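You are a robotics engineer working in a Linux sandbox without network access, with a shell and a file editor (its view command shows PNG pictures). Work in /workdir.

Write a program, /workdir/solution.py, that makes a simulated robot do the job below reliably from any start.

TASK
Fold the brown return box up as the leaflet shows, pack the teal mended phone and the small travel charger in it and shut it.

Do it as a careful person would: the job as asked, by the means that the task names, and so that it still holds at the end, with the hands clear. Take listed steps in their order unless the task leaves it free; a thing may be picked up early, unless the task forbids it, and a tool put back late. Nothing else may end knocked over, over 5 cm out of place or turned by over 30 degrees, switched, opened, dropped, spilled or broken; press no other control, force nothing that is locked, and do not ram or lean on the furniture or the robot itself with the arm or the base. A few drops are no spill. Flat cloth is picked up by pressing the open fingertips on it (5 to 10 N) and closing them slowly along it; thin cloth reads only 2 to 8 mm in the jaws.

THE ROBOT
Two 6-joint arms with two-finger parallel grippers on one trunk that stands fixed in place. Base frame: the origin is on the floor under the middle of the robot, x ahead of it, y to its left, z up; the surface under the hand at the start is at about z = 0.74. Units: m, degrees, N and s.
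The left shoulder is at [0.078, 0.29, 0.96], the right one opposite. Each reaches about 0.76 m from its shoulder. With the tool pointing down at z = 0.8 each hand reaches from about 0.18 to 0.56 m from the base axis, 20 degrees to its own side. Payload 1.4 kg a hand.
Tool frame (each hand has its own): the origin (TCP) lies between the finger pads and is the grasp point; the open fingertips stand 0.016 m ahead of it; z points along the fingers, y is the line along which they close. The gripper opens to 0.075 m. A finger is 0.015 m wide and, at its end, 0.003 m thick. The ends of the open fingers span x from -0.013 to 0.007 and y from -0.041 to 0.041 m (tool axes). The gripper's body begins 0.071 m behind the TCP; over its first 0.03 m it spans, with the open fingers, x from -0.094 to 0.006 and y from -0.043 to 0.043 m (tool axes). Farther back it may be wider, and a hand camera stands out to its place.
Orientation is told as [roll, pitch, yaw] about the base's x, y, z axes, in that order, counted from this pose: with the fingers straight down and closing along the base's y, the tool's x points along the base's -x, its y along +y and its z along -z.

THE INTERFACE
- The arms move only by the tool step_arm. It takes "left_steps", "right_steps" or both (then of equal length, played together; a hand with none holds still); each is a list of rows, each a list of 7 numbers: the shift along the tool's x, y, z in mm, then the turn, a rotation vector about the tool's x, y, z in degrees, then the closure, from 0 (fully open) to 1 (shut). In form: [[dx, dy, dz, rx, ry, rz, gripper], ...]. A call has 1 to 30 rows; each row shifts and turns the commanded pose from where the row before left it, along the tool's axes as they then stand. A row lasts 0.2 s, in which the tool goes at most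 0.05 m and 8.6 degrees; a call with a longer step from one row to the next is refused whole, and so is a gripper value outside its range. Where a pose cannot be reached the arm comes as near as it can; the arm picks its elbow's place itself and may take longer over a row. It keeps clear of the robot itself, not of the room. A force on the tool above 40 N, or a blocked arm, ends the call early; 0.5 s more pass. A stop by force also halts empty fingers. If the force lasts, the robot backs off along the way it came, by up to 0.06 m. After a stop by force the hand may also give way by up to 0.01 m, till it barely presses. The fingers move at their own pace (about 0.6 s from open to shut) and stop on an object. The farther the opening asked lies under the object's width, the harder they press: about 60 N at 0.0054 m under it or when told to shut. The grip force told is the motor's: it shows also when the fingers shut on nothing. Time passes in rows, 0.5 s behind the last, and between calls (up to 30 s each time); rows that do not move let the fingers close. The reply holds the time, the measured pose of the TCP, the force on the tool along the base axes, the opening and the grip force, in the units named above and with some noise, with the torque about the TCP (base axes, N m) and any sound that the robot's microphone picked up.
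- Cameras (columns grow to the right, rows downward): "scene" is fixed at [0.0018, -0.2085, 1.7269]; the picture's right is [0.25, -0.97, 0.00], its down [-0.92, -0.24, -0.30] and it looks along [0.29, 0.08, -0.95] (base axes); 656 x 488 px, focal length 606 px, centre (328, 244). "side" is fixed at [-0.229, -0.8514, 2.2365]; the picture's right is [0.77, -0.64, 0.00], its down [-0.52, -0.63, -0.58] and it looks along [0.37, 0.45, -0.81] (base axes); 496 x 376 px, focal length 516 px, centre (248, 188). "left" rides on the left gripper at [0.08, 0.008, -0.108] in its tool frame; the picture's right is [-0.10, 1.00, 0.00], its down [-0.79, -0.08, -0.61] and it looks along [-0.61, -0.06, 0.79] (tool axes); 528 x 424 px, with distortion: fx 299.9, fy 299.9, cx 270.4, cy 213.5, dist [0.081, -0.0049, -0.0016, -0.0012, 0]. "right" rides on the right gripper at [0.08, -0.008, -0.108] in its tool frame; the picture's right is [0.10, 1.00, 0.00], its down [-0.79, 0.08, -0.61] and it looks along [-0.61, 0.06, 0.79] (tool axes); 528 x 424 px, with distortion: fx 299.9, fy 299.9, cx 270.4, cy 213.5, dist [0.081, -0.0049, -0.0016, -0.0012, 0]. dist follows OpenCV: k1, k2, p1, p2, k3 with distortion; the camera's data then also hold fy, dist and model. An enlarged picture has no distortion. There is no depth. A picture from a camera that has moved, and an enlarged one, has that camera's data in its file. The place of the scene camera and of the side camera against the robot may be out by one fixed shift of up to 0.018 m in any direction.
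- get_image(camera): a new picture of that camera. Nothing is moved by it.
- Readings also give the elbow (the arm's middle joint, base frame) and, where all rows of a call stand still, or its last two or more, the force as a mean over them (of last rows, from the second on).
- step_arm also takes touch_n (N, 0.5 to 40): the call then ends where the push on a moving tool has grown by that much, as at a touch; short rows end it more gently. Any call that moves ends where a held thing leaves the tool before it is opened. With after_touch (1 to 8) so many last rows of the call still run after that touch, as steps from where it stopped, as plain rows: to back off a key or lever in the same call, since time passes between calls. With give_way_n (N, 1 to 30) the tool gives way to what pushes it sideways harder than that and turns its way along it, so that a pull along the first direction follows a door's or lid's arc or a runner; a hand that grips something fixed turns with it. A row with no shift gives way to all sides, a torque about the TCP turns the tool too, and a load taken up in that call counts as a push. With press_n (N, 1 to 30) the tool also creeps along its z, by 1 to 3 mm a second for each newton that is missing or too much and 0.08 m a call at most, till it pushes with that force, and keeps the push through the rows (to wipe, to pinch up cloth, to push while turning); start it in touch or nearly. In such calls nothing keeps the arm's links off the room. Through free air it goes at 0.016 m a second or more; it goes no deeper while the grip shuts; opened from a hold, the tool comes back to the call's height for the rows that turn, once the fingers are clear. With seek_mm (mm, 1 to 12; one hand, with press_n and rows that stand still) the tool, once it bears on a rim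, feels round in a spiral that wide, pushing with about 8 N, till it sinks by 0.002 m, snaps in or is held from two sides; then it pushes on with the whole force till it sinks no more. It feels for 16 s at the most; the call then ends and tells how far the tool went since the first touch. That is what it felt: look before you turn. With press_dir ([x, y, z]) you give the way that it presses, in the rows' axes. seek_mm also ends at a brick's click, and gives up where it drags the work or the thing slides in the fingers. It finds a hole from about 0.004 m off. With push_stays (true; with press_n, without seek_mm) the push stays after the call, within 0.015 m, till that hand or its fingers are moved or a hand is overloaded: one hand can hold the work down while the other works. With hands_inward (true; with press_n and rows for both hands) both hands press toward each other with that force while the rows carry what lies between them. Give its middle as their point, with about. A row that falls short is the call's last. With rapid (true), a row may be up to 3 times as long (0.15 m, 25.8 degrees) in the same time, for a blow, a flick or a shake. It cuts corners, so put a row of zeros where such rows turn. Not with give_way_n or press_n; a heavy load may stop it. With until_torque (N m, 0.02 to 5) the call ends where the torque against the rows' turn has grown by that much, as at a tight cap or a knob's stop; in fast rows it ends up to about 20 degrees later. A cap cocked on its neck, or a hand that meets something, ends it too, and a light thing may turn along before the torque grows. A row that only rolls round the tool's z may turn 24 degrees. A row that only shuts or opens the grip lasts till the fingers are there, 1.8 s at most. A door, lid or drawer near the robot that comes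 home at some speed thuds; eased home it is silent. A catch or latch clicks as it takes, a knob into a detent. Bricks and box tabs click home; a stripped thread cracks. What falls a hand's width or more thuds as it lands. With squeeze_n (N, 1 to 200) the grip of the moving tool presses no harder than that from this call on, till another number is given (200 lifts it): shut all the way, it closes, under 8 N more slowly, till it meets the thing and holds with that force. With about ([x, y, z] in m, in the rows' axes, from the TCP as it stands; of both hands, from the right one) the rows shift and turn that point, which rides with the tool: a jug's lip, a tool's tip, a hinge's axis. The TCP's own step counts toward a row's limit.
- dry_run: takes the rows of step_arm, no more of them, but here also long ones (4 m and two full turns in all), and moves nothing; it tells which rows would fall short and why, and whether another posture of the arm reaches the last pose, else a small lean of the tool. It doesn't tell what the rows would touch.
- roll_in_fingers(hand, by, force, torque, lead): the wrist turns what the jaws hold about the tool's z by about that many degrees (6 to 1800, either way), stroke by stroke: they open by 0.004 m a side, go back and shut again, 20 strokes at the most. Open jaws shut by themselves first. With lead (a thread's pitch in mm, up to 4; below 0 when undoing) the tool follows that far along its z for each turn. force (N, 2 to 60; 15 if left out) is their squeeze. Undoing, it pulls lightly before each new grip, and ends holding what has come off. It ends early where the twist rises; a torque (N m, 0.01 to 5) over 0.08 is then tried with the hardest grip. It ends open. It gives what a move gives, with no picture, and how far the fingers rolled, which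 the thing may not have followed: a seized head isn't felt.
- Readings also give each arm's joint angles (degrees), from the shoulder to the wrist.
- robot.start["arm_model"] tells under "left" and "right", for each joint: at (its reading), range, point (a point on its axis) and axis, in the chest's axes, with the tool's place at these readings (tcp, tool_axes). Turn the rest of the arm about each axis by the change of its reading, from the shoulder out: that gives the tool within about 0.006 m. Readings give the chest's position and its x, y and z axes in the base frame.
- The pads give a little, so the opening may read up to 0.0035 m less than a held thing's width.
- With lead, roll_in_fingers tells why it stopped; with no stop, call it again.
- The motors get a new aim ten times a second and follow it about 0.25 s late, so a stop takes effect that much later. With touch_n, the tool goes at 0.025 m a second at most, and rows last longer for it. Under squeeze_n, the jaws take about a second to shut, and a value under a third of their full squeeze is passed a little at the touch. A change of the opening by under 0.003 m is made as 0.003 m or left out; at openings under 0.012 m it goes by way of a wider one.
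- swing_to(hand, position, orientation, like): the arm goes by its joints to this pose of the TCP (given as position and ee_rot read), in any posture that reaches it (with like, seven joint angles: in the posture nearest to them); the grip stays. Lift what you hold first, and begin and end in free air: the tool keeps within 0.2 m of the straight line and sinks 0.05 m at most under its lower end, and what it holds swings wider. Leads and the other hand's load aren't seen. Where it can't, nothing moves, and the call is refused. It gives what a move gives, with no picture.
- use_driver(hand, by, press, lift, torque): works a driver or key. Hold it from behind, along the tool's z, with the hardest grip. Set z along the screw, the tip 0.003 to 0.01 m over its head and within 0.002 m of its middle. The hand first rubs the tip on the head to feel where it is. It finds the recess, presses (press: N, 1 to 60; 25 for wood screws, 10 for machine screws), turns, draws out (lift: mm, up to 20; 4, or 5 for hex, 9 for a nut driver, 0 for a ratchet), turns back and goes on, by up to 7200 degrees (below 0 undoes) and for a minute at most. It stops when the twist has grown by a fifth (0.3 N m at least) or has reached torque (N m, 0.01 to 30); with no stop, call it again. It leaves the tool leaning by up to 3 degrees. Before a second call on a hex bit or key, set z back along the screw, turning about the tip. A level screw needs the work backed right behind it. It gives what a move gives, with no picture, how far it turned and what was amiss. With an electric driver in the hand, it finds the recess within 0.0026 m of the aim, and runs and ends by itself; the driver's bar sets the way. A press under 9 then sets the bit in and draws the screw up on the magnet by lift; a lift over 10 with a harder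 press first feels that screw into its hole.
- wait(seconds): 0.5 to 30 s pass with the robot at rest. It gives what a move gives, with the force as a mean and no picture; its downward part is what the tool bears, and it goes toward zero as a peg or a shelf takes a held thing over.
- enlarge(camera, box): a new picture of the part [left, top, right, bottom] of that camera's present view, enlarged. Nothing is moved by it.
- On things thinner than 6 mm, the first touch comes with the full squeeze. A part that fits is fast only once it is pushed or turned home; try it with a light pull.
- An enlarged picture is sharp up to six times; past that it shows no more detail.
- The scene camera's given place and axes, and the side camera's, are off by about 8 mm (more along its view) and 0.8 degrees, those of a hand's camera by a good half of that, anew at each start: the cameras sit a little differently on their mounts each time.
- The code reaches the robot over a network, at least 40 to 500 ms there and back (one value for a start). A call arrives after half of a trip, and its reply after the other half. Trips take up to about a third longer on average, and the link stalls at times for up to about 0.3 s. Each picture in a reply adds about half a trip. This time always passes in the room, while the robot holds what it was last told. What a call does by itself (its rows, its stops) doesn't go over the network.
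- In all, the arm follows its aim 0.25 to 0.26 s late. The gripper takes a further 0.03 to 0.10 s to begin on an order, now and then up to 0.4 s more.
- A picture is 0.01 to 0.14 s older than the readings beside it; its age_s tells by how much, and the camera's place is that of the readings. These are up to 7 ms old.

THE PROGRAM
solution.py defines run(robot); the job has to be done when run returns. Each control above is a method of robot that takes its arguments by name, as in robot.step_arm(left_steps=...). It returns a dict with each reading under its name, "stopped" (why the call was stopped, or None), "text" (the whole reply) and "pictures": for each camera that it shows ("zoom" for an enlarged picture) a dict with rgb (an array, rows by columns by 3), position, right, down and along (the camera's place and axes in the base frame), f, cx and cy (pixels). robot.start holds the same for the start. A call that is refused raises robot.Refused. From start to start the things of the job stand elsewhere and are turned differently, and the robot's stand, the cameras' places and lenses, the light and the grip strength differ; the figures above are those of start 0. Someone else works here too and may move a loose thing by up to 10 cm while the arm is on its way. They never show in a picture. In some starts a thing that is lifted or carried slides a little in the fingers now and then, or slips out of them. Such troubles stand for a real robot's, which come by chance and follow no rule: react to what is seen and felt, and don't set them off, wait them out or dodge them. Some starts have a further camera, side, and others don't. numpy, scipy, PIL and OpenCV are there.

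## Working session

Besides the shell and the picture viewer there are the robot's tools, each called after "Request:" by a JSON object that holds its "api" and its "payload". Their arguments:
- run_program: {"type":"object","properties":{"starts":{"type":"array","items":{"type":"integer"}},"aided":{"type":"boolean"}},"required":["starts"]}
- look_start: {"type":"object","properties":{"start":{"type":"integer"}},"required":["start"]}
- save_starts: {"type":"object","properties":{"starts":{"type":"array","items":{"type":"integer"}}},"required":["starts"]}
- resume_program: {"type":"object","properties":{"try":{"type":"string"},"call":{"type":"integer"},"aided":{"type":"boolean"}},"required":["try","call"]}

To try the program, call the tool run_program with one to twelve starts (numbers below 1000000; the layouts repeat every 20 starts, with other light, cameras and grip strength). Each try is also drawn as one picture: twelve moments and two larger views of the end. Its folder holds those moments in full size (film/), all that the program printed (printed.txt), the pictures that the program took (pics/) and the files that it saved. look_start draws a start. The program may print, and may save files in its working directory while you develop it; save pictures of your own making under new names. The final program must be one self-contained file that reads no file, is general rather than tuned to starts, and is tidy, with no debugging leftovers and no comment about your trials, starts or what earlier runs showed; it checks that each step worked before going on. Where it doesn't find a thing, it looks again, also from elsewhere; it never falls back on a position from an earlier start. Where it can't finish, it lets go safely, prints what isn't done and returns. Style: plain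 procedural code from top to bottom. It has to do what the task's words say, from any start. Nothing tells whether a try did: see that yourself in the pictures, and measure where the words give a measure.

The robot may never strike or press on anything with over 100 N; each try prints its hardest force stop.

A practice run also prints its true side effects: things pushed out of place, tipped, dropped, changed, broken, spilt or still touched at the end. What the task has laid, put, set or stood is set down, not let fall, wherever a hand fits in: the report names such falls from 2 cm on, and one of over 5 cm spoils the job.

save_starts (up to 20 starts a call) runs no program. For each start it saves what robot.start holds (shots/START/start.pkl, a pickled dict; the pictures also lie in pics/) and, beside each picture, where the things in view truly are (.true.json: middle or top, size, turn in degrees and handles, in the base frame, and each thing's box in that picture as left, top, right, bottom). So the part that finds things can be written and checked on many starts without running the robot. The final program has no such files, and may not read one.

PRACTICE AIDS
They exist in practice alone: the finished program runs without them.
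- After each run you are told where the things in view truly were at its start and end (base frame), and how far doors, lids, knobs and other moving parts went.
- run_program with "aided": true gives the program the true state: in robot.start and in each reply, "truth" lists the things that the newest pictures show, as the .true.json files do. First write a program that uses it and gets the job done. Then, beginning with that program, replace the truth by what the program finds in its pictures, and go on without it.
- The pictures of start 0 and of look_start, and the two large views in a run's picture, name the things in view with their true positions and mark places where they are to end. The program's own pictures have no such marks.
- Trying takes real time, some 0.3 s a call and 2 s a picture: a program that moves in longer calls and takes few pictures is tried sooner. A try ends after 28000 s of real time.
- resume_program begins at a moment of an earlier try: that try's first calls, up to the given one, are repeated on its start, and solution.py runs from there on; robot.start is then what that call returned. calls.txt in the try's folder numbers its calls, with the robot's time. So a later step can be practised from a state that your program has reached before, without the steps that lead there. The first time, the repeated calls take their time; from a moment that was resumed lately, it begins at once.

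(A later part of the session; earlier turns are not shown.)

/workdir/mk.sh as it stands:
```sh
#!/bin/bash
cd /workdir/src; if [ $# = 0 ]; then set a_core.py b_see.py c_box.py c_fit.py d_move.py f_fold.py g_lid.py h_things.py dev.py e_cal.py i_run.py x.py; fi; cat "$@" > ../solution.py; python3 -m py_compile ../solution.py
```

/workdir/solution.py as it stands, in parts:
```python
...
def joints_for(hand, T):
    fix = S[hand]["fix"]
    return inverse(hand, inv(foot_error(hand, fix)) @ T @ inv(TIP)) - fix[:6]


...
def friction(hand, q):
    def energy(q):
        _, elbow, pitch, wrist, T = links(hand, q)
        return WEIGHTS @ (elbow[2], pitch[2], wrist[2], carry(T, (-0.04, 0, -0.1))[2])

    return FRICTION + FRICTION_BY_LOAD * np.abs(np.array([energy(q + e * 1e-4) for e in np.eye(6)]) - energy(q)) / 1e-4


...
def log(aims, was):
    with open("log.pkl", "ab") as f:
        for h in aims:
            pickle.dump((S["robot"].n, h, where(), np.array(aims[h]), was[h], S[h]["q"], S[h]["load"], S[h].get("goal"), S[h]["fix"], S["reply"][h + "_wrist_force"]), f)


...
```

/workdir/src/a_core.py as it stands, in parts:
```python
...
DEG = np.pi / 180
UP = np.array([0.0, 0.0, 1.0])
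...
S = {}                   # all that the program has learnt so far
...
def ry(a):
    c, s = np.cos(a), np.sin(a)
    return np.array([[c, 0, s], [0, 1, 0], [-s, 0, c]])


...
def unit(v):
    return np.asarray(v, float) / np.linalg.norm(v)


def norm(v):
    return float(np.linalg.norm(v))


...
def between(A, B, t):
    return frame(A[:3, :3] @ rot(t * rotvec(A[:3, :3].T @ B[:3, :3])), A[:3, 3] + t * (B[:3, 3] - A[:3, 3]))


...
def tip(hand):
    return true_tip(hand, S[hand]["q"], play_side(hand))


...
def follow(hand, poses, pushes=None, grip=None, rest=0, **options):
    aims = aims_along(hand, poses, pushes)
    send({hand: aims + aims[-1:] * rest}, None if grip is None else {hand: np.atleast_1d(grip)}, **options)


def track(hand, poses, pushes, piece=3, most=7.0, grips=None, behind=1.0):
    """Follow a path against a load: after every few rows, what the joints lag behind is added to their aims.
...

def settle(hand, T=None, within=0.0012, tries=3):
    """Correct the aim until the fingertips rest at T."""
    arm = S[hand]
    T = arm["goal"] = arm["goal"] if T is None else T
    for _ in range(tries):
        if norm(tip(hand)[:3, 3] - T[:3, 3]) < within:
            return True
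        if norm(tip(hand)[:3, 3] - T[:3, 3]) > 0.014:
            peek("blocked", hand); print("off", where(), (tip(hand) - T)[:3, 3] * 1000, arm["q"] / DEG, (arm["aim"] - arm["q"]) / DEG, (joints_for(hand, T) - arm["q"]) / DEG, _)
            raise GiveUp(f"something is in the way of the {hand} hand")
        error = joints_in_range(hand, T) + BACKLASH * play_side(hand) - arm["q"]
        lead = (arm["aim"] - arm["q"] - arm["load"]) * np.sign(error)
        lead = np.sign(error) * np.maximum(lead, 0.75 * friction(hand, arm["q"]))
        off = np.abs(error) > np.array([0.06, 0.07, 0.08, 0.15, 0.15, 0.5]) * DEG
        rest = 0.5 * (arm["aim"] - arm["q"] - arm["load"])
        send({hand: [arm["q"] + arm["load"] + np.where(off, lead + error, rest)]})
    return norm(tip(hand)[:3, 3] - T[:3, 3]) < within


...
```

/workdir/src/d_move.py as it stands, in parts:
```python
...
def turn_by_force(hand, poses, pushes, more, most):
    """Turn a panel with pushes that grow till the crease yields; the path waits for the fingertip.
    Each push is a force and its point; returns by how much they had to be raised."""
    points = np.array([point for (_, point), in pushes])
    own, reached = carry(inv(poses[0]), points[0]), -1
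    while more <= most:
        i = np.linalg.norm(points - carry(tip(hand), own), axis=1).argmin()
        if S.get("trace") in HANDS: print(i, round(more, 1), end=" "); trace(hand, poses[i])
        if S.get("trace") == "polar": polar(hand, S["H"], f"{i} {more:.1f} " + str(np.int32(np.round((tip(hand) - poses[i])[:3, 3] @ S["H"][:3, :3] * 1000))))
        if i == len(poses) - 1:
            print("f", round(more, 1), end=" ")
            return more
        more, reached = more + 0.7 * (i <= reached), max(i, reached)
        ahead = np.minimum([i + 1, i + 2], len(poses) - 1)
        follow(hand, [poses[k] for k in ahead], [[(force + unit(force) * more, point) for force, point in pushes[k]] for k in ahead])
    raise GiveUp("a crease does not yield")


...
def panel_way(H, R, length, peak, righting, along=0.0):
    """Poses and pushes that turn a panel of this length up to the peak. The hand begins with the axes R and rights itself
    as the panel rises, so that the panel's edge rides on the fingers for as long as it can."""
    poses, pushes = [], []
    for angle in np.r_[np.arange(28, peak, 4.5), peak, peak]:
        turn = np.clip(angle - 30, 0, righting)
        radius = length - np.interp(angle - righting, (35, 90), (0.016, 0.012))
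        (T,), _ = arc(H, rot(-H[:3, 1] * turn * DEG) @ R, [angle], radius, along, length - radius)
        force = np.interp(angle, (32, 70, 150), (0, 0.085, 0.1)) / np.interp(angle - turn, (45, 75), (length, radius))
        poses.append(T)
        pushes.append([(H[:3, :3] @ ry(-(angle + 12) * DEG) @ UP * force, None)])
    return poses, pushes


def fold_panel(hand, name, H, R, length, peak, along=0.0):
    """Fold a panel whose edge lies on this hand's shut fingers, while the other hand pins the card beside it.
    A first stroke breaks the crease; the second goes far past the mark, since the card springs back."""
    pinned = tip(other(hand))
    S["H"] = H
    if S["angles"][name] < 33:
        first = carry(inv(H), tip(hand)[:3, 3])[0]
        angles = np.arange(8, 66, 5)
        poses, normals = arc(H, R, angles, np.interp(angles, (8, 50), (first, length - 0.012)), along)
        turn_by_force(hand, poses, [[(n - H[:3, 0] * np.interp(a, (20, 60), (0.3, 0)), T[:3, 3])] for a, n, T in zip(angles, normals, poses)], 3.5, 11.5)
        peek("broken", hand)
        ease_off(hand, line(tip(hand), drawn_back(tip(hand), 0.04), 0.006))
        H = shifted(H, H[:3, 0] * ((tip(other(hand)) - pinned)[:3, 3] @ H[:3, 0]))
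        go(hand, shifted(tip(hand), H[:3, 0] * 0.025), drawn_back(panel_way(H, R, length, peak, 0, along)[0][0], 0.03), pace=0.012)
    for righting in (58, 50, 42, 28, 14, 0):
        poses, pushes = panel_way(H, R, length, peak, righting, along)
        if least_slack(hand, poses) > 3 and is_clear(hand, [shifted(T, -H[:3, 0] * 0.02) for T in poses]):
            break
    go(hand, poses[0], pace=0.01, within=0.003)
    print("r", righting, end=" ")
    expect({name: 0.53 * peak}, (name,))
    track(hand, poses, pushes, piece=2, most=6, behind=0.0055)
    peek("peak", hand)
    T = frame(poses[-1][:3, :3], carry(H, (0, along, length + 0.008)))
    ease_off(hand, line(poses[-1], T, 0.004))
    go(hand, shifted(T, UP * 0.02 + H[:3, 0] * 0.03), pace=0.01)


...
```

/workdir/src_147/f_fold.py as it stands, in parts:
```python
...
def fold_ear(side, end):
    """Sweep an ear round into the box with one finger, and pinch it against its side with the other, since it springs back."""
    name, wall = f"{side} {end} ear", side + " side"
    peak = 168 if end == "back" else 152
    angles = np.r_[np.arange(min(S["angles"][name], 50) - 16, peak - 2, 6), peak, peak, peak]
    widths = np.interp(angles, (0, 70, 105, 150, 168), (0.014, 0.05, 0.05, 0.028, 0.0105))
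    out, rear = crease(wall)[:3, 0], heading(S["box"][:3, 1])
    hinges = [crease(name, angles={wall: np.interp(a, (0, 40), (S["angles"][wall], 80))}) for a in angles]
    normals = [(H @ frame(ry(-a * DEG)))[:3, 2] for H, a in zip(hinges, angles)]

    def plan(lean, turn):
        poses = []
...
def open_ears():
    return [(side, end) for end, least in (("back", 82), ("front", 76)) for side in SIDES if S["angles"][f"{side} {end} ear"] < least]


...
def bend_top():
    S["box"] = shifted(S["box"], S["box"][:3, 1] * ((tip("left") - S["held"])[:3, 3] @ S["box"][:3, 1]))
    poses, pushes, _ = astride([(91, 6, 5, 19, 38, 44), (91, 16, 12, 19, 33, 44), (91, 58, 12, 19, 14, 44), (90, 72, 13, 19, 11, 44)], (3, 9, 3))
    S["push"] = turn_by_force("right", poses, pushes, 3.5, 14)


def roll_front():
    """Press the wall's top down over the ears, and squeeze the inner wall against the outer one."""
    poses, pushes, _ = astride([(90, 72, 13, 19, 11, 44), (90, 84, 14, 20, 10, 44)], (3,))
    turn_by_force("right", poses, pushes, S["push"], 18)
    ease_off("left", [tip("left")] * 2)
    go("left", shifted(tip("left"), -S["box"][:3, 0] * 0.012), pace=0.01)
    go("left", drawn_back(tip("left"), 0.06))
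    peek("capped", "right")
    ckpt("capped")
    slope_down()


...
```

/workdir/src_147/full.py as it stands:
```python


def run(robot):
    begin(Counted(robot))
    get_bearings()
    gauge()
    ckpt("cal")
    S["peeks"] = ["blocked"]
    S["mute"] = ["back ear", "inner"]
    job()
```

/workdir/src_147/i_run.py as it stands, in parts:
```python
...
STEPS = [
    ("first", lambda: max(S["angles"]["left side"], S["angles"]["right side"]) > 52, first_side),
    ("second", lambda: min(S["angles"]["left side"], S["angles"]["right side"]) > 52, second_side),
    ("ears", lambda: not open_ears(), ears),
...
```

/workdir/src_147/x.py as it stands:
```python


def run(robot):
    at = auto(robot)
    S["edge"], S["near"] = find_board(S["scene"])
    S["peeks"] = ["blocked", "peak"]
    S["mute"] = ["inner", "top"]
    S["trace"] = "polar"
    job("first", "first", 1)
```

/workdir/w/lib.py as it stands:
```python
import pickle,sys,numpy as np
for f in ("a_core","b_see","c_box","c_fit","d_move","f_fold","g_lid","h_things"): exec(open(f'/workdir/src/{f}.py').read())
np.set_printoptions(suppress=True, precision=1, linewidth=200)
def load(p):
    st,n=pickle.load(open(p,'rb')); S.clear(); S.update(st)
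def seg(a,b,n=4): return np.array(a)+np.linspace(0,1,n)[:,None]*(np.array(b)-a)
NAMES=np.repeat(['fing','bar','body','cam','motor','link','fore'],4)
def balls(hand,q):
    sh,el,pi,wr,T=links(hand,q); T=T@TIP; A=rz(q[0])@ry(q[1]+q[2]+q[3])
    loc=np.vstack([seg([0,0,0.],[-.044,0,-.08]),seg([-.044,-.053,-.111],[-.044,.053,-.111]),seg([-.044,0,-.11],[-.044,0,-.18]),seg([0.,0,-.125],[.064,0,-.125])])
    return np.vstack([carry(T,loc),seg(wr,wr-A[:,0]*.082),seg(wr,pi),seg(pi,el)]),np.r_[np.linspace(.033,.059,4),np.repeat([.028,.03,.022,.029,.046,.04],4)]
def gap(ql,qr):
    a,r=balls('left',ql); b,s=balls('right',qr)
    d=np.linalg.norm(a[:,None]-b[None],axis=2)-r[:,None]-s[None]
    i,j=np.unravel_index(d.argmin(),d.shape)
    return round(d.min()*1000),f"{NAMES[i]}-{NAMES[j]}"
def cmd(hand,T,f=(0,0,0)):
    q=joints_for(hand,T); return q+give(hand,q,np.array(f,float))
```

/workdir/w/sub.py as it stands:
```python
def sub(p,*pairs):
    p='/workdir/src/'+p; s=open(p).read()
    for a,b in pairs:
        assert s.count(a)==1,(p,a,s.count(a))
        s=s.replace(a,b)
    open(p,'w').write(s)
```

Request:
{"api": "resume_program", "payload": {"try": "141_start31", "call": 69, "aided": true}}

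```text
start 31: the program ran to its end; ended at 230 s after 125 calls; force stops 0; side effects: none; picture: runs/148_start31/film.png
truly, at the start (base frame, m): brown return box middle [0.503, 0.169, 0.747], turned -93.0 degrees; teal mended phone middle [0.51, -0.158, 0.754], turned 116.0 degrees; brown return box inside top [0.504, 0.169, 0.749], turned -93.0 degrees; small travel charger middle [0.405, -0.106, 0.757], turned 83.0 degrees; brown return box left front ear middle [0.426, 0.274, 0.747], turned to -0.0 degrees (shut 90.0, open 0.0); brown return box inner wall middle [0.376, 0.176, 0.747], turned to 0.0 degrees (shut 90.0, open 0.0); brown return box left side middle [0.508, 0.27, 0.747], turned to 0.0 degrees (shut 90.0, open 0.0); brown return box wall top middle [0.399, 0.175, 0.747], turned to 0.0 degrees (shut 90.0, open 0.0); brown return box front wall middle [0.421, 0.174, 0.747], turned to -0.0 degrees (shut 90.0, open 0.0)
truly, at the end (base frame, m): brown return box middle [0.377, 0.236, 0.747], turned -92.0 degrees; teal mended phone middle [0.51, -0.158, 0.754], turned 116.0 degrees; brown return box inside top [0.379, 0.236, 0.749], turned -92.0 degrees; small travel charger middle [0.405, -0.106, 0.757], turned 83.0 degrees; brown return box left front ear middle [0.298, 0.339, 0.747], turned to 0.0 degrees (shut 90.0, open 0.0); brown return box left side middle [0.38, 0.337, 0.747], turned to -1.1 degrees (shut 90.0, open 0.0); brown return box inner wall middle [0.25, 0.24, 0.748], turned to -0.0 degrees (shut 90.0, open 0.0); brown return box wall top middle [0.273, 0.239, 0.748], turned to 0.0 degrees (shut 90.0, open 0.0); brown return box front wall middle [0.296, 0.238, 0.748], turned to 0.0 degrees (shut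 90.0, open 0.0); brown return box left back ear middle [0.461, 0.334, 0.747], turned to 0.0 degrees (shut 90.0, open 0.0); brown return box right front ear middle [0.291, 0.148, 0.765], turned to 0.0 degrees (shut 90.0, open 0.0); brown return box back wall middle [0.458, 0.233, 0.747], turned to 0.0 degrees (shut 90.0, open 0.0); brown return box right side middle [0.374, 0.145, 0.765], turned to 63.0 degrees (shut 90.0, open 0.0); brown return box left lid wing middle [0.539, 0.322, 0.747], turned to 0.0 degrees (shut 90.0, open 0.0); brown return box right back ear middle [0.454, 0.143, 0.765], turned to -0.0 degrees (shut 90.0, open 0.0); brown return box lid middle [0.534, 0.231, 0.747], turned to -0.0 degrees (shut 90.0, open 0.0)
truly, parts that move: brown return box left front ear turns from 90 (shut) to 0 (open) degrees: -0 at the start, -0 to -0 on the way, 0 at the end; brown return box inner wall turns from 90 (shut) to 0 (open) degrees: 0 at the start, 0 to 0 on the way, -0 at the end; brown return box left side turns from 90 (shut) to 0 (open) degrees: 0 at the start, -1.2 to 0 on the way, -1.1 at the end; brown return box wall top turns from 90 (shut) to 0 (open) degrees: 0 at the start, 0 to 0 on the way, 0 at the end; brown return box front wall turns from 90 (shut) to 0 (open) degrees: -0 at the start, -0 to -0 on the way, 0 at the end; brown return box left back ear turns from 90 (shut) to 0 (open) degrees: 0 at the start, 0 to 0 on the way, 0 at the end; brown return box back wall turns from 90 (shut) to 0 (open) degrees: -0.6 at the start, -0.6 to -0 on the way, 0 at the end; brown return box right front ear turns from 90 (shut) to 0 (open) degrees: 0 at the start, 0 to 0 on the way, 0 at the end
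0 3.5 [ 0  2 -5] true 14 r34 n-11 root -1,-0
0 3.5 [-1  3 -2] true 15 r34 n-9 root -1,-0
2 4.2 [ 0  3 -2] true 23 r32 n-8 root -1,-0
3 4.2 [-1  2  0] true 32 r31 n-8 root -1,0
5 4.2 [0 3 0] true 39 r31 n-7 root -1,0
8 4.2 [0 3 1] true 50 r30 n-3 root -1,-0
11 4.2 [-1  3  1] true 65 r29 n-3 root -1,-0
f 4.2 r 28 [-1 -4 -5] true 31 r22 n-12 root -1,-0
[ 0 -5 -4] true 31 r23 n-11 root -1,-0
[ 1 -3 -3] true 31 r23 n-12 root -1,0
[1 3 0] true 41 r25 n-9 root -1,-0
[0 5 5] true 52 r27 n-6 root -0,0
[4 5 3] true 48 r29 n-8 root -0,0
[4 4 0] true 46 r27 n-10 root -1,0
[2 4 1] true 49 r26 n-9 root -0,-0
[-8  1  2] true 68 r21 n-4 root -1,0
[-2 -1 -2] true 62 r20 n-8 root -0,0
[ 1 -2 -5] true 66 r21 n-7 root -0,-0
[ 4 -2 -6] true 70 r21 n-7 root -1,0
[ 2 -2 -5] true 73 r21 n-6 root -1,-0
[ 2 -2 -6] true 74 r20 n-6 root -1,-0
[-1 -2 -4] true 77 r20 n-4 root -0,0
[ 3 -3 -6] true 78 r20 n-4 root -1,0
[ 2 -3 -6] true 78 r20 n-4 root -1,0
[ 3 -2 -4] true 79 r22 n-4 root -1,0
[1 0 7] true 92 r33 n-3 root -1,-0
[-3  1  8] true 98 r34 n-3 root -2,0
[-5  2  9] true 99 r35 n-2 root -1,0
[-7  3  9] true 102 r35 n-2 root -1,0
[-5  2  4] true 101 r30 n-2 root -1,0
[ 2 -1 -4] true 98 r22 n-2 root -1,0
[ 11  -3 -12] true 86 r14 n-3 root -2,-0
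[ 12  -3 -13] true 83 r13 n-3 root -1,0
[ 11  -3 -13] true 85 r13 n-3 root -2,-0
[ 10  -2 -13] true 87 r13 n-3 root -2,-0
[  7  -2 -12] true 100 r14 n-2 root -2,0
[ 2 -1 -3] true 119 r23 n-2 root -2,0
[-33  -3  26] true 63 r21 n64 root -2,0
[-23  -5  16] true 63 r17 n51 root -2,0
[-1  3  3] true 63 r15 n25 root -2,0
[11 -2 -9] true 63 r5 n11 root -2,0
[ 5  2 -3] true 63 r8 n19 root -2,0
[ 5  2 -3] true 63 r8 n19 root -2,0
[-1  1 -3] true 63 r5 n25 root -2,0
[-1  0 -2] true 63 r5 n25 root -2,0
peak r[58  0 16] w0 F[-2 -2  0] box-3+3-0t0 | Rside 63 
194 first 370,238,-92 Rside 64(63)
```

```bash
cd /workdir; cat > w/e1.py <<'EOF'
import sys, re; sys.path.insert(0, "w")
from sub import sub
sub("d_move.py",
    ("for angle in np.r_[np.arange(28, peak, 4.5), peak, peak]:", "for angle in np.linspace(28, peak, int((peak - 28) / 5)):"),
    ("force = np.interp(angle, (32, 70, 150), (0, 0.085, 0.1)) / np.interp(angle - turn, (45, 75), (length, radius))",
     "force = np.interp(angle, (32, 70, 150), (0.01, 0.085, 0.1)) / np.interp(angle - turn, (45, 60), (length, radius))"),
    ("ry(-(angle + 12) * DEG) @ UP * force, None)])", "ry(-(angle + 5) * DEG) @ UP * force, T[:3, 3])])"),
    ("[[(n - H[:3, 0] * np.interp(a, (20, 60), (0.3, 0)), T[:3, 3])] for a, n, T in zip(angles, normals, poses)], 3.5, 11.5)",
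     "[[(3.5 * unit(n - H[:3, 0] * np.interp(a, (20, 60), (0.3, 0))), T[:3, 3])] for a, n, T in zip(angles, normals, poses)], 0, 8)"),
    ("    track(hand, poses, pushes, piece=2, most=6, behind=0.0055)\n", "    turn_by_force(hand, poses, pushes, 0, 7)\n"))
sub("f_fold.py",
    ('S["push"] = turn_by_force("right", poses, pushes, 3.5, 14)', 'S["push"] = 2.4 + turn_by_force("right", poses, pushes, 1.1, 11.6)'),
    ('turn_by_force("right", poses, pushes, S["push"], 18)', 'turn_by_force("right", poses, pushes, S["push"] - 2.4, 15.6)'))
EOF
python3 w/e1.py && ./mk.sh; grep -n "turn_by_force" src/*.py
```

```text
src/d_move.py:92:def turn_by_force(hand, poses, pushes, more, most):
src/d_move.py:143:        turn_by_force(hand, poses, [[(3.5 * unit(n - H[:3, 0] * np.interp(a, (20, 60), (0.3, 0))), T[:3, 3])] for a, n, T in zip(angles, normals, poses)], 0, 8)
src/d_move.py:155:    turn_by_force(hand, poses, pushes, 0, 7)
src/f_fold.py:272:    S["push"] = 2.4 + turn_by_force("right", poses, pushes, 1.1, 11.6)
src/f_fold.py:278:    turn_by_force("right", poses, pushes, S["push"] - 2.4, 15.6)
```

Request:
{"api": "resume_program", "payload": {"try": "141_start31", "call": 69, "aided": true}}

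```text
start 31: the program ran to its end; ended at 215 s after 96 calls; force stops 0; side effects: none; picture: runs/149_start31/film.png
truly, at the start (base frame, m): brown return box middle [0.503, 0.169, 0.747], turned -93.0 degrees; teal mended phone middle [0.51, -0.158, 0.754], turned 116.0 degrees; brown return box inside top [0.504, 0.169, 0.749], turned -93.0 degrees; small travel charger middle [0.405, -0.106, 0.757], turned 83.0 degrees; brown return box left front ear middle [0.426, 0.274, 0.747], turned to -0.0 degrees (shut 90.0, open 0.0); brown return box inner wall middle [0.376, 0.176, 0.747], turned to 0.0 degrees (shut 90.0, open 0.0); brown return box left side middle [0.508, 0.27, 0.747], turned to 0.0 degrees (shut 90.0, open 0.0); brown return box wall top middle [0.399, 0.175, 0.747], turned to 0.0 degrees (shut 90.0, open 0.0); brown return box front wall middle [0.421, 0.174, 0.747], turned to -0.0 degrees (shut 90.0, open 0.0)
truly, at the end (base frame, m): brown return box middle [0.375, 0.235, 0.747], turned -92.0 degrees; teal mended phone middle [0.51, -0.158, 0.754], turned 116.0 degrees; brown return box inside top [0.377, 0.235, 0.749], turned -92.0 degrees; small travel charger middle [0.405, -0.106, 0.757], turned 83.0 degrees; brown return box left front ear middle [0.296, 0.339, 0.747], turned to 0.0 degrees (shut 90.0, open 0.0); brown return box left side middle [0.379, 0.337, 0.747], turned to -1.0 degrees (shut 90.0, open 0.0); brown return box inner wall middle [0.249, 0.24, 0.748], turned to -0.0 degrees (shut 90.0, open 0.0); brown return box wall top middle [0.271, 0.239, 0.748], turned to 0.0 degrees (shut 90.0, open 0.0); brown return box front wall middle [0.294, 0.238, 0.747], turned to 0.0 degrees (shut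 90.0, open 0.0); brown return box left back ear middle [0.459, 0.333, 0.747], turned to 0.0 degrees (shut 90.0, open 0.0); brown return box right front ear middle [0.29, 0.152, 0.766], turned to -1.3 degrees (shut 90.0, open 0.0); brown return box back wall middle [0.456, 0.232, 0.747], turned to -0.0 degrees (shut 90.0, open 0.0); brown return box right side middle [0.372, 0.149, 0.767], turned to 76.5 degrees (shut 90.0, open 0.0); brown return box left lid wing middle [0.538, 0.321, 0.747], turned to 0.0 degrees (shut 90.0, open 0.0); brown return box right back ear middle [0.452, 0.146, 0.766], turned to -1.3 degrees (shut 90.0, open 0.0); brown return box lid middle [0.532, 0.23, 0.747], turned to 0.0 degrees (shut 90.0, open 0.0)
truly, parts that move: brown return box left front ear turns from 90 (shut) to 0 (open) degrees: -0 at the start, -0 to -0 on the way, 0 at the end; brown return box inner wall turns from 90 (shut) to 0 (open) degrees: 0 at the start, 0 to 0 on the way, -0 at the end; brown return box left side turns from 90 (shut) to 0 (open) degrees: 0 at the start, -1 to 0 on the way, -1 at the end; brown return box wall top turns from 90 (shut) to 0 (open) degrees: 0 at the start, 0 to 0 on the way, 0 at the end; brown return box front wall turns from 90 (shut) to 0 (open) degrees: -0 at the start, -0 to -0 on the way, 0 at the end; brown return box left back ear turns from 90 (shut) to 0 (open) degrees: 0 at the start, 0 to 0 on the way, 0 at the end; brown return box back wall turns from 90 (shut) to 0 (open) degrees: -0.6 at the start, -0.6 to -0 on the way, -0 at the end; brown return box right front ear turns from 90 (shut) to 0 (open) degrees: 0 at the start, -8.6 to 0 on the way, -1.3 at the end
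0 0.0 [ 0 -1 -5] true 13 r34 n-11 root -0,0
0 0.0 [-2  0  0] true 18 r33 n-9 root -1,0
0 0.7 [-1  1  1] true 19 r34 n-8 root -1,0
1 1.4 [-1  1 -1] true 20 r33 n-8 root -1,-0
1 1.4 [-1  1  0] true 21 r33 n-8 root -0,0
2 2.1 [-1  1  0] true 26 r33 n-8 root -1,0
3 2.1 [ 0  1 -1] true 29 r32 n-7 root -0,-0
5 2.1 [ 1  1 -1] true 38 r31 n-7 root -1,0
8 2.1 [0 0 1] true 50 r29 n-4 root -1,-1
10 2.1 [ 0  0 -1] true 58 r27 n-3 root -1,-0
11 2.1 [ 0  0 -2] true 62 r26 n-3 root -0,0
f 2.1 r 28 0 0.0 [ 1  0 -2] true 30 r23 n-12 root -0,-0
1 0.0 [-1  1  0] true 37 r22 n-10 root 0,-0
3 0.0 [ 0 -1  0] true 42 r24 n-8 root 0,0
5 0.0 [0 0 0] true 50 r23 n-7 root 0,0
5 0.0 [1 0 1] true 55 r24 n-10 root -0,0
5 0.7 [1 0 1] true 55 r25 n-10 root -0,0
6 1.4 [ 1 -1  0] true 58 r24 n-8 root 0,-0
7 1.4 [ 0 -1 -1] true 64 r23 n-8 root 0,-0
9 1.4 [-1 -2 -3] true 76 r22 n-4 root -0,-0
10 1.4 [-1 -2 -4] true 79 r20 n-3 root 0,0
10 1.4 [-1 -2 -5] true 79 r20 n-2 root 0,0
10 2.1 [-2 -2 -6] true 79 r19 n-3 root -1,0
10 2.8 [-2 -2 -6] true 80 r18 n-3 root -1,0
10 3.5 [-4 -3 -6] true 84 r18 n-2 root -0,0
11 4.2 [-2 -3 -7] true 85 r18 n-2 root -1,-0
11 4.2 [-3 -3 -8] true 88 r17 n-2 root -1,-0
12 4.9 [-2 -3 -9] true 88 r16 n-1 root -1,-0
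16 4.9 [ 0 -2 -5] true 115 r22 n-3 root -1,-0
21 4.9 [-2 -1  0] true 135 r28 n-0 root -1,-0
22 4.9 [-2  0  1] true 138 r28 n-0 root -1,-0
f 4.9 peak r[58  0 18] w0 F[-1 -4  8] box-3+1-0t0 | RbkE -9, RfrE -9, Rside 139 
165 first 368,237,-92 Rside 77(76)
```

```bash
cd /workdir; cat w/logs.py | head -40; cat > w/t60.py <<'EOF'
import sys, pickle; sys.path.insert(0, "/workdir"); sys.path.insert(0, "/workdir/w")
from solution import *
def recs(d):
    f = open(f"/workdir/runs/{d}/log.pkl", "rb")
    while True:
        try: yield pickle.load(f)
        except EOFError: return
d, a, b = sys.argv[1], int(sys.argv[2]), int(sys.argv[3])
np.set_printoptions(precision=1, suppress=True, linewidth=220, sign="+", floatmode="fixed")
for n, h, wh, aims, was, q, load, goal, fix, F in recs(d):
    if a <= n <= b:
        S[h] = dict(fix=fix)
        print(n, h[0], wh[:14], "q", q / DEG, "moved", (q - was[h] if isinstance(was, dict) else q - was) / DEG, "err", (joints_for(h, goal) - q) / DEG, "lead/fr", (aims[-1] - q - load) / friction(h, q), "ld", load / DEG)
EOF
python3 w/t60.py 149_start31 118 158
```

```text
exec(open('/workdir/w/lib.py').read())
def readlog(d):
    out=[]
    with open(f'/workdir/runs/{d}/log.pkl','rb') as f:
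        while True:
            try: out.append(pickle.load(f))
            except EOFError: return out
118 r turn_by_f:1092 q [+43.0 +53.0 +91.1  +1.0 -27.0 +48.5] moved [ +1.9  -1.0  -6.2 +13.4  +5.5  -2.8] err [-0.1 -0.2 -0.7 +1.9 +0.2 +0.1] lead/fr [+1.4 -1.2 -2.0 +3.4 +1.4 -1.1] ld [+0.1 -0.2 -0.2 -0.5 -0.4 +0.1]
120 r turn_by_f:1092 q [+44.2 +53.1 +85.6 +11.1 -23.3 +47.5] moved [ +1.2  +0.2  -5.5 +10.1  +3.7  -1.1] err [-0.1 +0.1 -0.5 +0.8 +0.3 +0.2] lead/fr [+1.2 +1.1 -1.8 +2.0 +1.5 -0.9] ld [+0.1 -0.3 -0.2 -0.8 -0.6 +0.2]
122 r turn_by_f:1092 q [+46.7 +56.6 +72.0 +29.2 -15.8 +46.5] moved [ +2.5  +3.5 -13.6 +18.1  +7.5  -0.9] err [-0.1 +0.1 -0.6 +0.8 +0.3 +0.4] lead/fr [+1.2 +1.1 -1.9 +2.2 +1.6 -0.6] ld [+0.2 -0.4 -0.4 -1.4 -0.9 +0.3]
124 r turn_by_f:1092 q [+47.7 +59.6 +63.6 +38.7 -12.2 +47.0] moved [+1.1 +3.0 -8.4 +9.5 +3.6 +0.4] err [-0.0 -0.2 -0.2 -0.6 -0.5 +0.2] lead/fr [+1.5 +0.9 -1.3 +0.1 +0.4 +1.5] ld [+0.4 -0.4 -0.4 -2.0 -1.2 +0.5]
126 r turn_by_f:1092 q [+47.7 +59.7 +63.5 +38.9 -12.4 +47.3] moved [-0.1 +0.0 -0.1 +0.2 -0.1 +0.3] err [+0.0 -0.2 -0.0 -0.8 -0.4 -0.1] lead/fr [+1.5 +0.9 -1.1 -0.3 -1.1 +1.0] ld [+0.5 -0.6 -0.6 -2.7 -1.7 +0.7]
128 r turn_by_f:1092 q [+47.7 +59.6 +63.7 +38.5 -12.8 +47.2] moved [+0.0 -0.1 +0.2 -0.4 -0.5 -0.1] err [+0.0 -0.2 -0.2 -0.5 +0.1 -0.0] lead/fr [+1.6 +0.9 -1.3 +0.3 -0.4 +0.7] ld [+0.6 -0.7 -0.8 -3.5 -2.1 +0.8]
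130 r turn_by_f:1092 q [+48.0 +59.6 +63.4 +38.3 -12.6 +47.7] moved [+0.3 +0.0 -0.3 -0.2 +0.2 +0.5] err [-0.1 +0.2 -1.2 +0.6 -0.1 -0.3] lead/fr [+1.3 +1.2 -2.7 +1.9 +1.0 +0.7] ld [+0.7 -0.7 -0.8 -3.8 -2.2 +0.9]
132 r turn_by_f:1092 q [+48.6 +60.5 +61.2 +39.1 -12.5 +47.8] moved [+0.6 +0.9 -2.2 +0.8 +0.1 +0.1] err [-0.4 -0.2 -0.4 +0.7 -0.1 -0.2] lead/fr [+0.3 +0.9 -1.6 +2.0 +1.0 +0.8] ld [+0.7 -0.6 -0.8 -4.0 -2.2 +0.9]
134 r turn_by_f:1092 q [+48.8 +61.7 +58.7 +40.9 -12.5 +48.2] moved [+0.2 +1.2 -2.5 +1.8 +0.0 +0.3] err [-0.2 -0.5 -0.2 +0.2 +0.0 -0.2] lead/fr [-0.3 +0.7 -1.3 +1.2 +1.1 +0.9] ld [+0.9 -0.5 -0.8 -4.8 -2.4 +1.1]
136 r turn_by_f:1092 q [+48.9 +61.7 +58.7 +40.8 -12.1 +48.3] moved [+0.2 -0.0 +0.1 -0.1 +0.4 +0.2] err [-0.2 -0.0 -1.3 +0.8 -0.3 -0.2] lead/fr [-0.2 +1.0 -2.8 +2.2 +0.7 +0.8] ld [+1.0 -0.3 -0.7 -5.0 -2.3 +1.1]
138 r turn_by_f:1092 q [+49.0 +62.0 +58.5 +40.9 -12.2 +48.5] moved [+0.0 +0.3 -0.3 +0.0 -0.0 +0.2] err [-0.3 -0.3 -1.1 +0.8 -0.3 -0.3] lead/fr [-0.3 +0.8 -2.5 +2.2 -1.0 -0.1] ld [+1.1 -0.4 -0.8 -5.7 -2.6 +1.2]
140 r turn_by_f:1092 q [+49.0 +62.1 +58.3 +40.9 -12.2 +48.4] moved [+0.0 +0.2 -0.2 +0.0 -0.0 -0.1] err [-0.3 -0.5 -0.9 +0.7 -0.2 -0.3] lead/fr [-0.4 +0.8 -2.2 +2.1 -1.0 +0.0] ld [+1.3 -0.4 -0.9 -6.4 -3.0 +1.4]
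142 r turn_by_f:1092 q [+49.1 +62.4 +57.8 +41.1 -12.3 +48.4] moved [+0.1 +0.3 -0.5 +0.2 -0.1 +0.0] err [-0.4 -0.7 -0.4 +0.6 -0.2 -0.3] lead/fr [-0.7 +0.6 -1.6 +1.9 -0.9 -0.0] ld [+1.4 -0.5 -1.0 -7.1 -3.3 +1.6]
144 r turn_by_f:1092 q [+49.1 +62.4 +57.7 +41.0 -12.4 +48.4] moved [+0.0 +0.1 -0.1 -0.1 -0.2 -0.1] err [-0.4 -0.8 -0.3 +0.7 +0.0 -0.2] lead/fr [-0.7 +0.5 -1.5 +2.0 -0.7 +0.1] ld [+1.6 -0.5 -1.1 -7.9 -3.6 +1.7]
146 r turn_by_f:1092 q [+49.2 +62.5 +57.8 +40.7 -12.5 +48.5] moved [+0.1 +0.1 +0.1 -0.3 -0.0 +0.1] err [-0.3 -0.3 -1.5 +1.5 +0.1 -0.1] lead/fr [-0.3 +0.8 -3.1 +3.3 -0.1 +0.3] ld [+1.5 -0.2 -1.0 -7.6 -3.2 +1.6]
148 r turn_by_f:1092 q [+49.2 +62.8 +57.4 +40.8 -12.4 +48.6] moved [+0.1 +0.2 -0.4 +0.1 +0.0 +0.1] err [-0.4 -0.6 -1.2 +1.4 +0.0 -0.3] lead/fr [-0.5 +0.7 -2.6 +3.1 +0.8 +0.0] ld [+1.7 -0.3 -1.1 -8.3 -3.5 +1.8]
150 r turn_by_f:1092 q [+49.7 +63.4 +55.3 +41.1 -12.4 +49.0] moved [+0.5 +0.6 -2.1 +0.3 +0.0 +0.3] err [-0.7 -0.6 -0.2 +1.7 +0.1 -0.5] lead/fr [-1.4 +0.6 -1.4 +3.5 +1.2 -0.2] ld [+1.7 +0.0 -0.9 -7.9 -3.1 +1.7]
152 r turn_by_f:1092 q [+50.4 +65.6 +51.7 +41.3 -12.4 +50.2] moved [+0.7 +2.2 -3.6 +0.2 -0.0 +1.2] err [-0.7 -0.1 -1.6 +3.6 +0.3 -1.0] lead/fr [-1.5 +1.0 -3.2 +6.2 +1.5 -0.5] ld [+1.4 +1.2 -0.0 -5.7 -1.2 +1.1]
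154 r turn_by_f:1092 q [+50.5 +67.8 +47.3 +44.5 -12.2 +50.0] moved [+0.1 +2.2 -4.4 +3.2 +0.2 -0.2] err [-0.1 +0.6 -1.5 +1.5 +0.3 -0.3] lead/fr [-2.0 +1.4 -3.0 +3.3 +1.5 -1.6] ld [+0.9 +2.3 +0.8 -2.8 +0.8 +0.4]
157 r ease_off:359/f q [+48.8 +60.1 +56.1 +44.1 -12.3 +48.1] moved [-1.7 -7.7 +8.9 -0.4 -0.1 -1.9] err [+0.1 +0.4 -1.7 +1.6 -0.1 +0.2] lead/fr [-1.3 -0.8 -1.2 +2.3 -1.2 -0.9] ld [+0.0 +0.0 +0.0 +0.0 +0.0 +0.0]
158 r fold_pane:1145 q [+46.5 +52.5 +65.8 +43.6 -12.9 +46.0] moved [-2.3 -7.6 +9.7 -0.5 -0.6 -2.2] err [+0.1 +0.2 -1.1 +0.3 -0.1 +0.1] lead/fr [-1.2 -0.9 -0.4 +0.2 -1.3 -1.0] ld [+0.0 +0.0 +0.0 +0.0 +0.0 +0.0]
```

```bash
cd /workdir; cat > w/e1.py <<'EOF'
import sys, re; sys.path.insert(0, "w")
from sub import sub
sub("d_move.py",
    ("np.interp(angle, (32, 70, 150), (0.01, 0.085, 0.1))", "np.interp(angle, (28, 55, 150), (0.01, 0.095, 0.11))"),
    ("""        ahead = np.minimum([i + 1, i + 2], len(poses) - 1)
        follow(hand, [poses[k] for k in ahead], [[(force + unit(force) * more, point) for force, point in pushes[k]] for k in ahead])
""", """        ahead = np.minimum([i + 1, i + 2], len(poses) - 1)
        T = poses[ahead[1]]
        follow(hand, [between(tip(hand), T, 0.5), T], [[(force + unit(force) * more, point) for force, point in pushes[k]] for k in ahead])
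"""))
EOF
python3 w/e1.py && ./mk.sh
```

```text
(no output)
```

Request:
{"api": "resume_program", "payload": {"try": "141_start31", "call": 69, "aided": true}}

```text
start 31: the program ran to its end; ended at 204 s after 78 calls; force stops 0; side effects: none; picture: runs/150_start31/film.png
truly, at the start (base frame, m): brown return box middle [0.503, 0.169, 0.747], turned -93.0 degrees; teal mended phone middle [0.51, -0.158, 0.754], turned 116.0 degrees; brown return box inside top [0.504, 0.169, 0.749], turned -93.0 degrees; small travel charger middle [0.405, -0.106, 0.757], turned 83.0 degrees; brown return box left front ear middle [0.426, 0.274, 0.747], turned to -0.0 degrees (shut 90.0, open 0.0); brown return box inner wall middle [0.376, 0.176, 0.747], turned to 0.0 degrees (shut 90.0, open 0.0); brown return box left side middle [0.508, 0.27, 0.747], turned to 0.0 degrees (shut 90.0, open 0.0); brown return box wall top middle [0.399, 0.175, 0.747], turned to 0.0 degrees (shut 90.0, open 0.0); brown return box front wall middle [0.421, 0.174, 0.747], turned to -0.0 degrees (shut 90.0, open 0.0)
truly, at the end (base frame, m): brown return box middle [0.376, 0.235, 0.747], turned -92.0 degrees; teal mended phone middle [0.51, -0.158, 0.754], turned 116.0 degrees; brown return box inside top [0.378, 0.235, 0.749], turned -92.0 degrees; small travel charger middle [0.405, -0.106, 0.757], turned 83.0 degrees; brown return box left front ear middle [0.297, 0.339, 0.747], turned to 0.0 degrees (shut 90.0, open 0.0); brown return box left side middle [0.379, 0.336, 0.747], turned to -1.3 degrees (shut 90.0, open 0.0); brown return box inner wall middle [0.25, 0.239, 0.748], turned to -0.0 degrees (shut 90.0, open 0.0); brown return box wall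 top middle [0.272, 0.238, 0.748], turned to 0.0 degrees (shut 90.0, open 0.0); brown return box front wall middle [0.295, 0.238, 0.748], turned to 0.0 degrees (shut 90.0, open 0.0); brown return box left back ear middle [0.46, 0.334, 0.747], turned to 0.0 degrees (shut 90.0, open 0.0); brown return box right front ear middle [0.291, 0.151, 0.766], turned to -0.9 degrees (shut 90.0, open 0.0); brown return box back wall middle [0.458, 0.233, 0.747], turned to -0.0 degrees (shut 90.0, open 0.0); brown return box right side middle [0.374, 0.149, 0.767], turned to 75.1 degrees (shut 90.0, open 0.0); brown return box left lid wing middle [0.539, 0.322, 0.747], turned to 0.0 degrees (shut 90.0, open 0.0); brown return box right back ear middle [0.454, 0.146, 0.766], turned to -1.0 degrees (shut 90.0, open 0.0); brown return box lid middle [0.534, 0.231, 0.747], turned to 0.0 degrees (shut 90.0, open 0.0)
truly, parts that move: brown return box left front ear turns from 90 (shut) to 0 (open) degrees: -0 at the start, -0 to -0 on the way, 0 at the end; brown return box inner wall turns from 90 (shut) to 0 (open) degrees: 0 at the start, 0 to 0 on the way, -0 at the end; brown return box left side turns from 90 (shut) to 0 (open) degrees: 0 at the start, -1.3 to 0 on the way, -1.3 at the end; brown return box wall top turns from 90 (shut) to 0 (open) degrees: 0 at the start, 0 to 0 on the way, 0 at the end; brown return box front wall turns from 90 (shut) to 0 (open) degrees: -0 at the start, -0 to -0 on the way, 0 at the end; brown return box left back ear turns from 90 (shut) to 0 (open) degrees: 0 at the start, 0 to 0 on the way, 0 at the end; brown return box back wall turns from 90 (shut) to 0 (open) degrees: -0.6 at the start, -0.6 to -0 on the way, -0 at the end; brown return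 box right front ear turns from 90 (shut) to 0 (open) degrees: 0 at the start, -6.8 to 0 on the way, -0.9 at the end
0 0.0 [ 0  0 -5] true 13 r33 n-11 root -0,0
0 0.0 [-1  0 -1] true 16 r34 n-9 root -1,0
0 0.7 [0 1 0] true 17 r34 n-9 root -1,-0
0 1.4 [-1  1  1] true 18 r34 n-8 root -1,0
2 2.1 [ 0  1 -1] true 23 r33 n-7 root -0,-0
4 2.1 [0 1 1] true 36 r31 n-7 root -0,0
8 2.1 [1 1 1] true 50 r30 n-4 root -1,-0
11 2.1 [-3  1  3] true 71 r29 n-3 root -0,-0
f 2.1 r 28 0 0.0 [-1 -2 -2] true 34 r21 n-12 root -0,-1
3 0.0 [-5 -3 -3] true 43 r19 n-8 root -0,0
8 0.0 [-2 -3 -5] true 63 r19 n-3 root 0,-0
9 0.0 [-3 -3 -5] true 78 r19 n-3 root -0,0
9 0.0 [-3 -2 -4] true 79 r20 n-3 root -0,0
10 0.7 [ 0 -1 -3] true 79 r22 n-3 root 0,0
10 0.7 [-2 -1 -3] true 82 r22 n-2 root -0,0
10 1.4 [-2 -1 -3] true 81 r21 n-2 root -0,0
11 2.1 [-1  0 -4] true 83 r21 n-3 root -1,0
10 2.1 [-3 -1 -4] true 84 r20 n-2 root -0,-0
12 2.8 [-1  0 -6] true 91 r20 n-3 root -1,-0
15 2.8 [ 0  1 -5] true 105 r22 n-2 root -1,-0
20 2.8 [ 1  2 -2] true 130 r25 n-2 root -1,-0
22 2.8 [0 1 0] true 138 r27 n1 root -1,0
f 2.8 peak r[59  1 18] w0 F[-2 -7  7] box-2+2-0t0 | RbkE -7, RfrE -7, Rside 138 
147 first 369,237,-92 Rside 76(75)
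```

```bash
cd /workdir; cat > w/e1.py <<'EOF'
import sys, re; sys.path.insert(0, "w")
from sub import sub
sub("a_core.py",
    ("    for _ in range(tries):\n        if norm(tip(hand)[:3, 3] - T[:3, 3]) < within:", "    for allowed in (0.035, 0.016, 0.012):\n        if norm(tip(hand)[:3, 3] - T[:3, 3]) < within:"),
    ("T[:3, 3]) > 0.014:", "T[:3, 3]) > allowed:"),
    ("/ DEG, _)", "/ DEG, allowed)"),
    ("within=0.0012, tries=3)", "within=0.0012)"))
sub("f_fold.py",
    ('168 if end == "back" else 152', '168 if end == "back" else 155'),
    ('("front", 76)', '("front", 71)'))
sub("i_run.py",
    ('S["angles"]["right side"]) > 52, first_side', 'S["angles"]["right side"]) > 60, first_side'),
    ('S["angles"]["right side"]) > 52, second_side', 'S["angles"]["right side"]) > 60, second_side'))
EOF
python3 w/e1.py && cp src/full.py src/x.py && ./mk.sh
```

```text
(no output)
```

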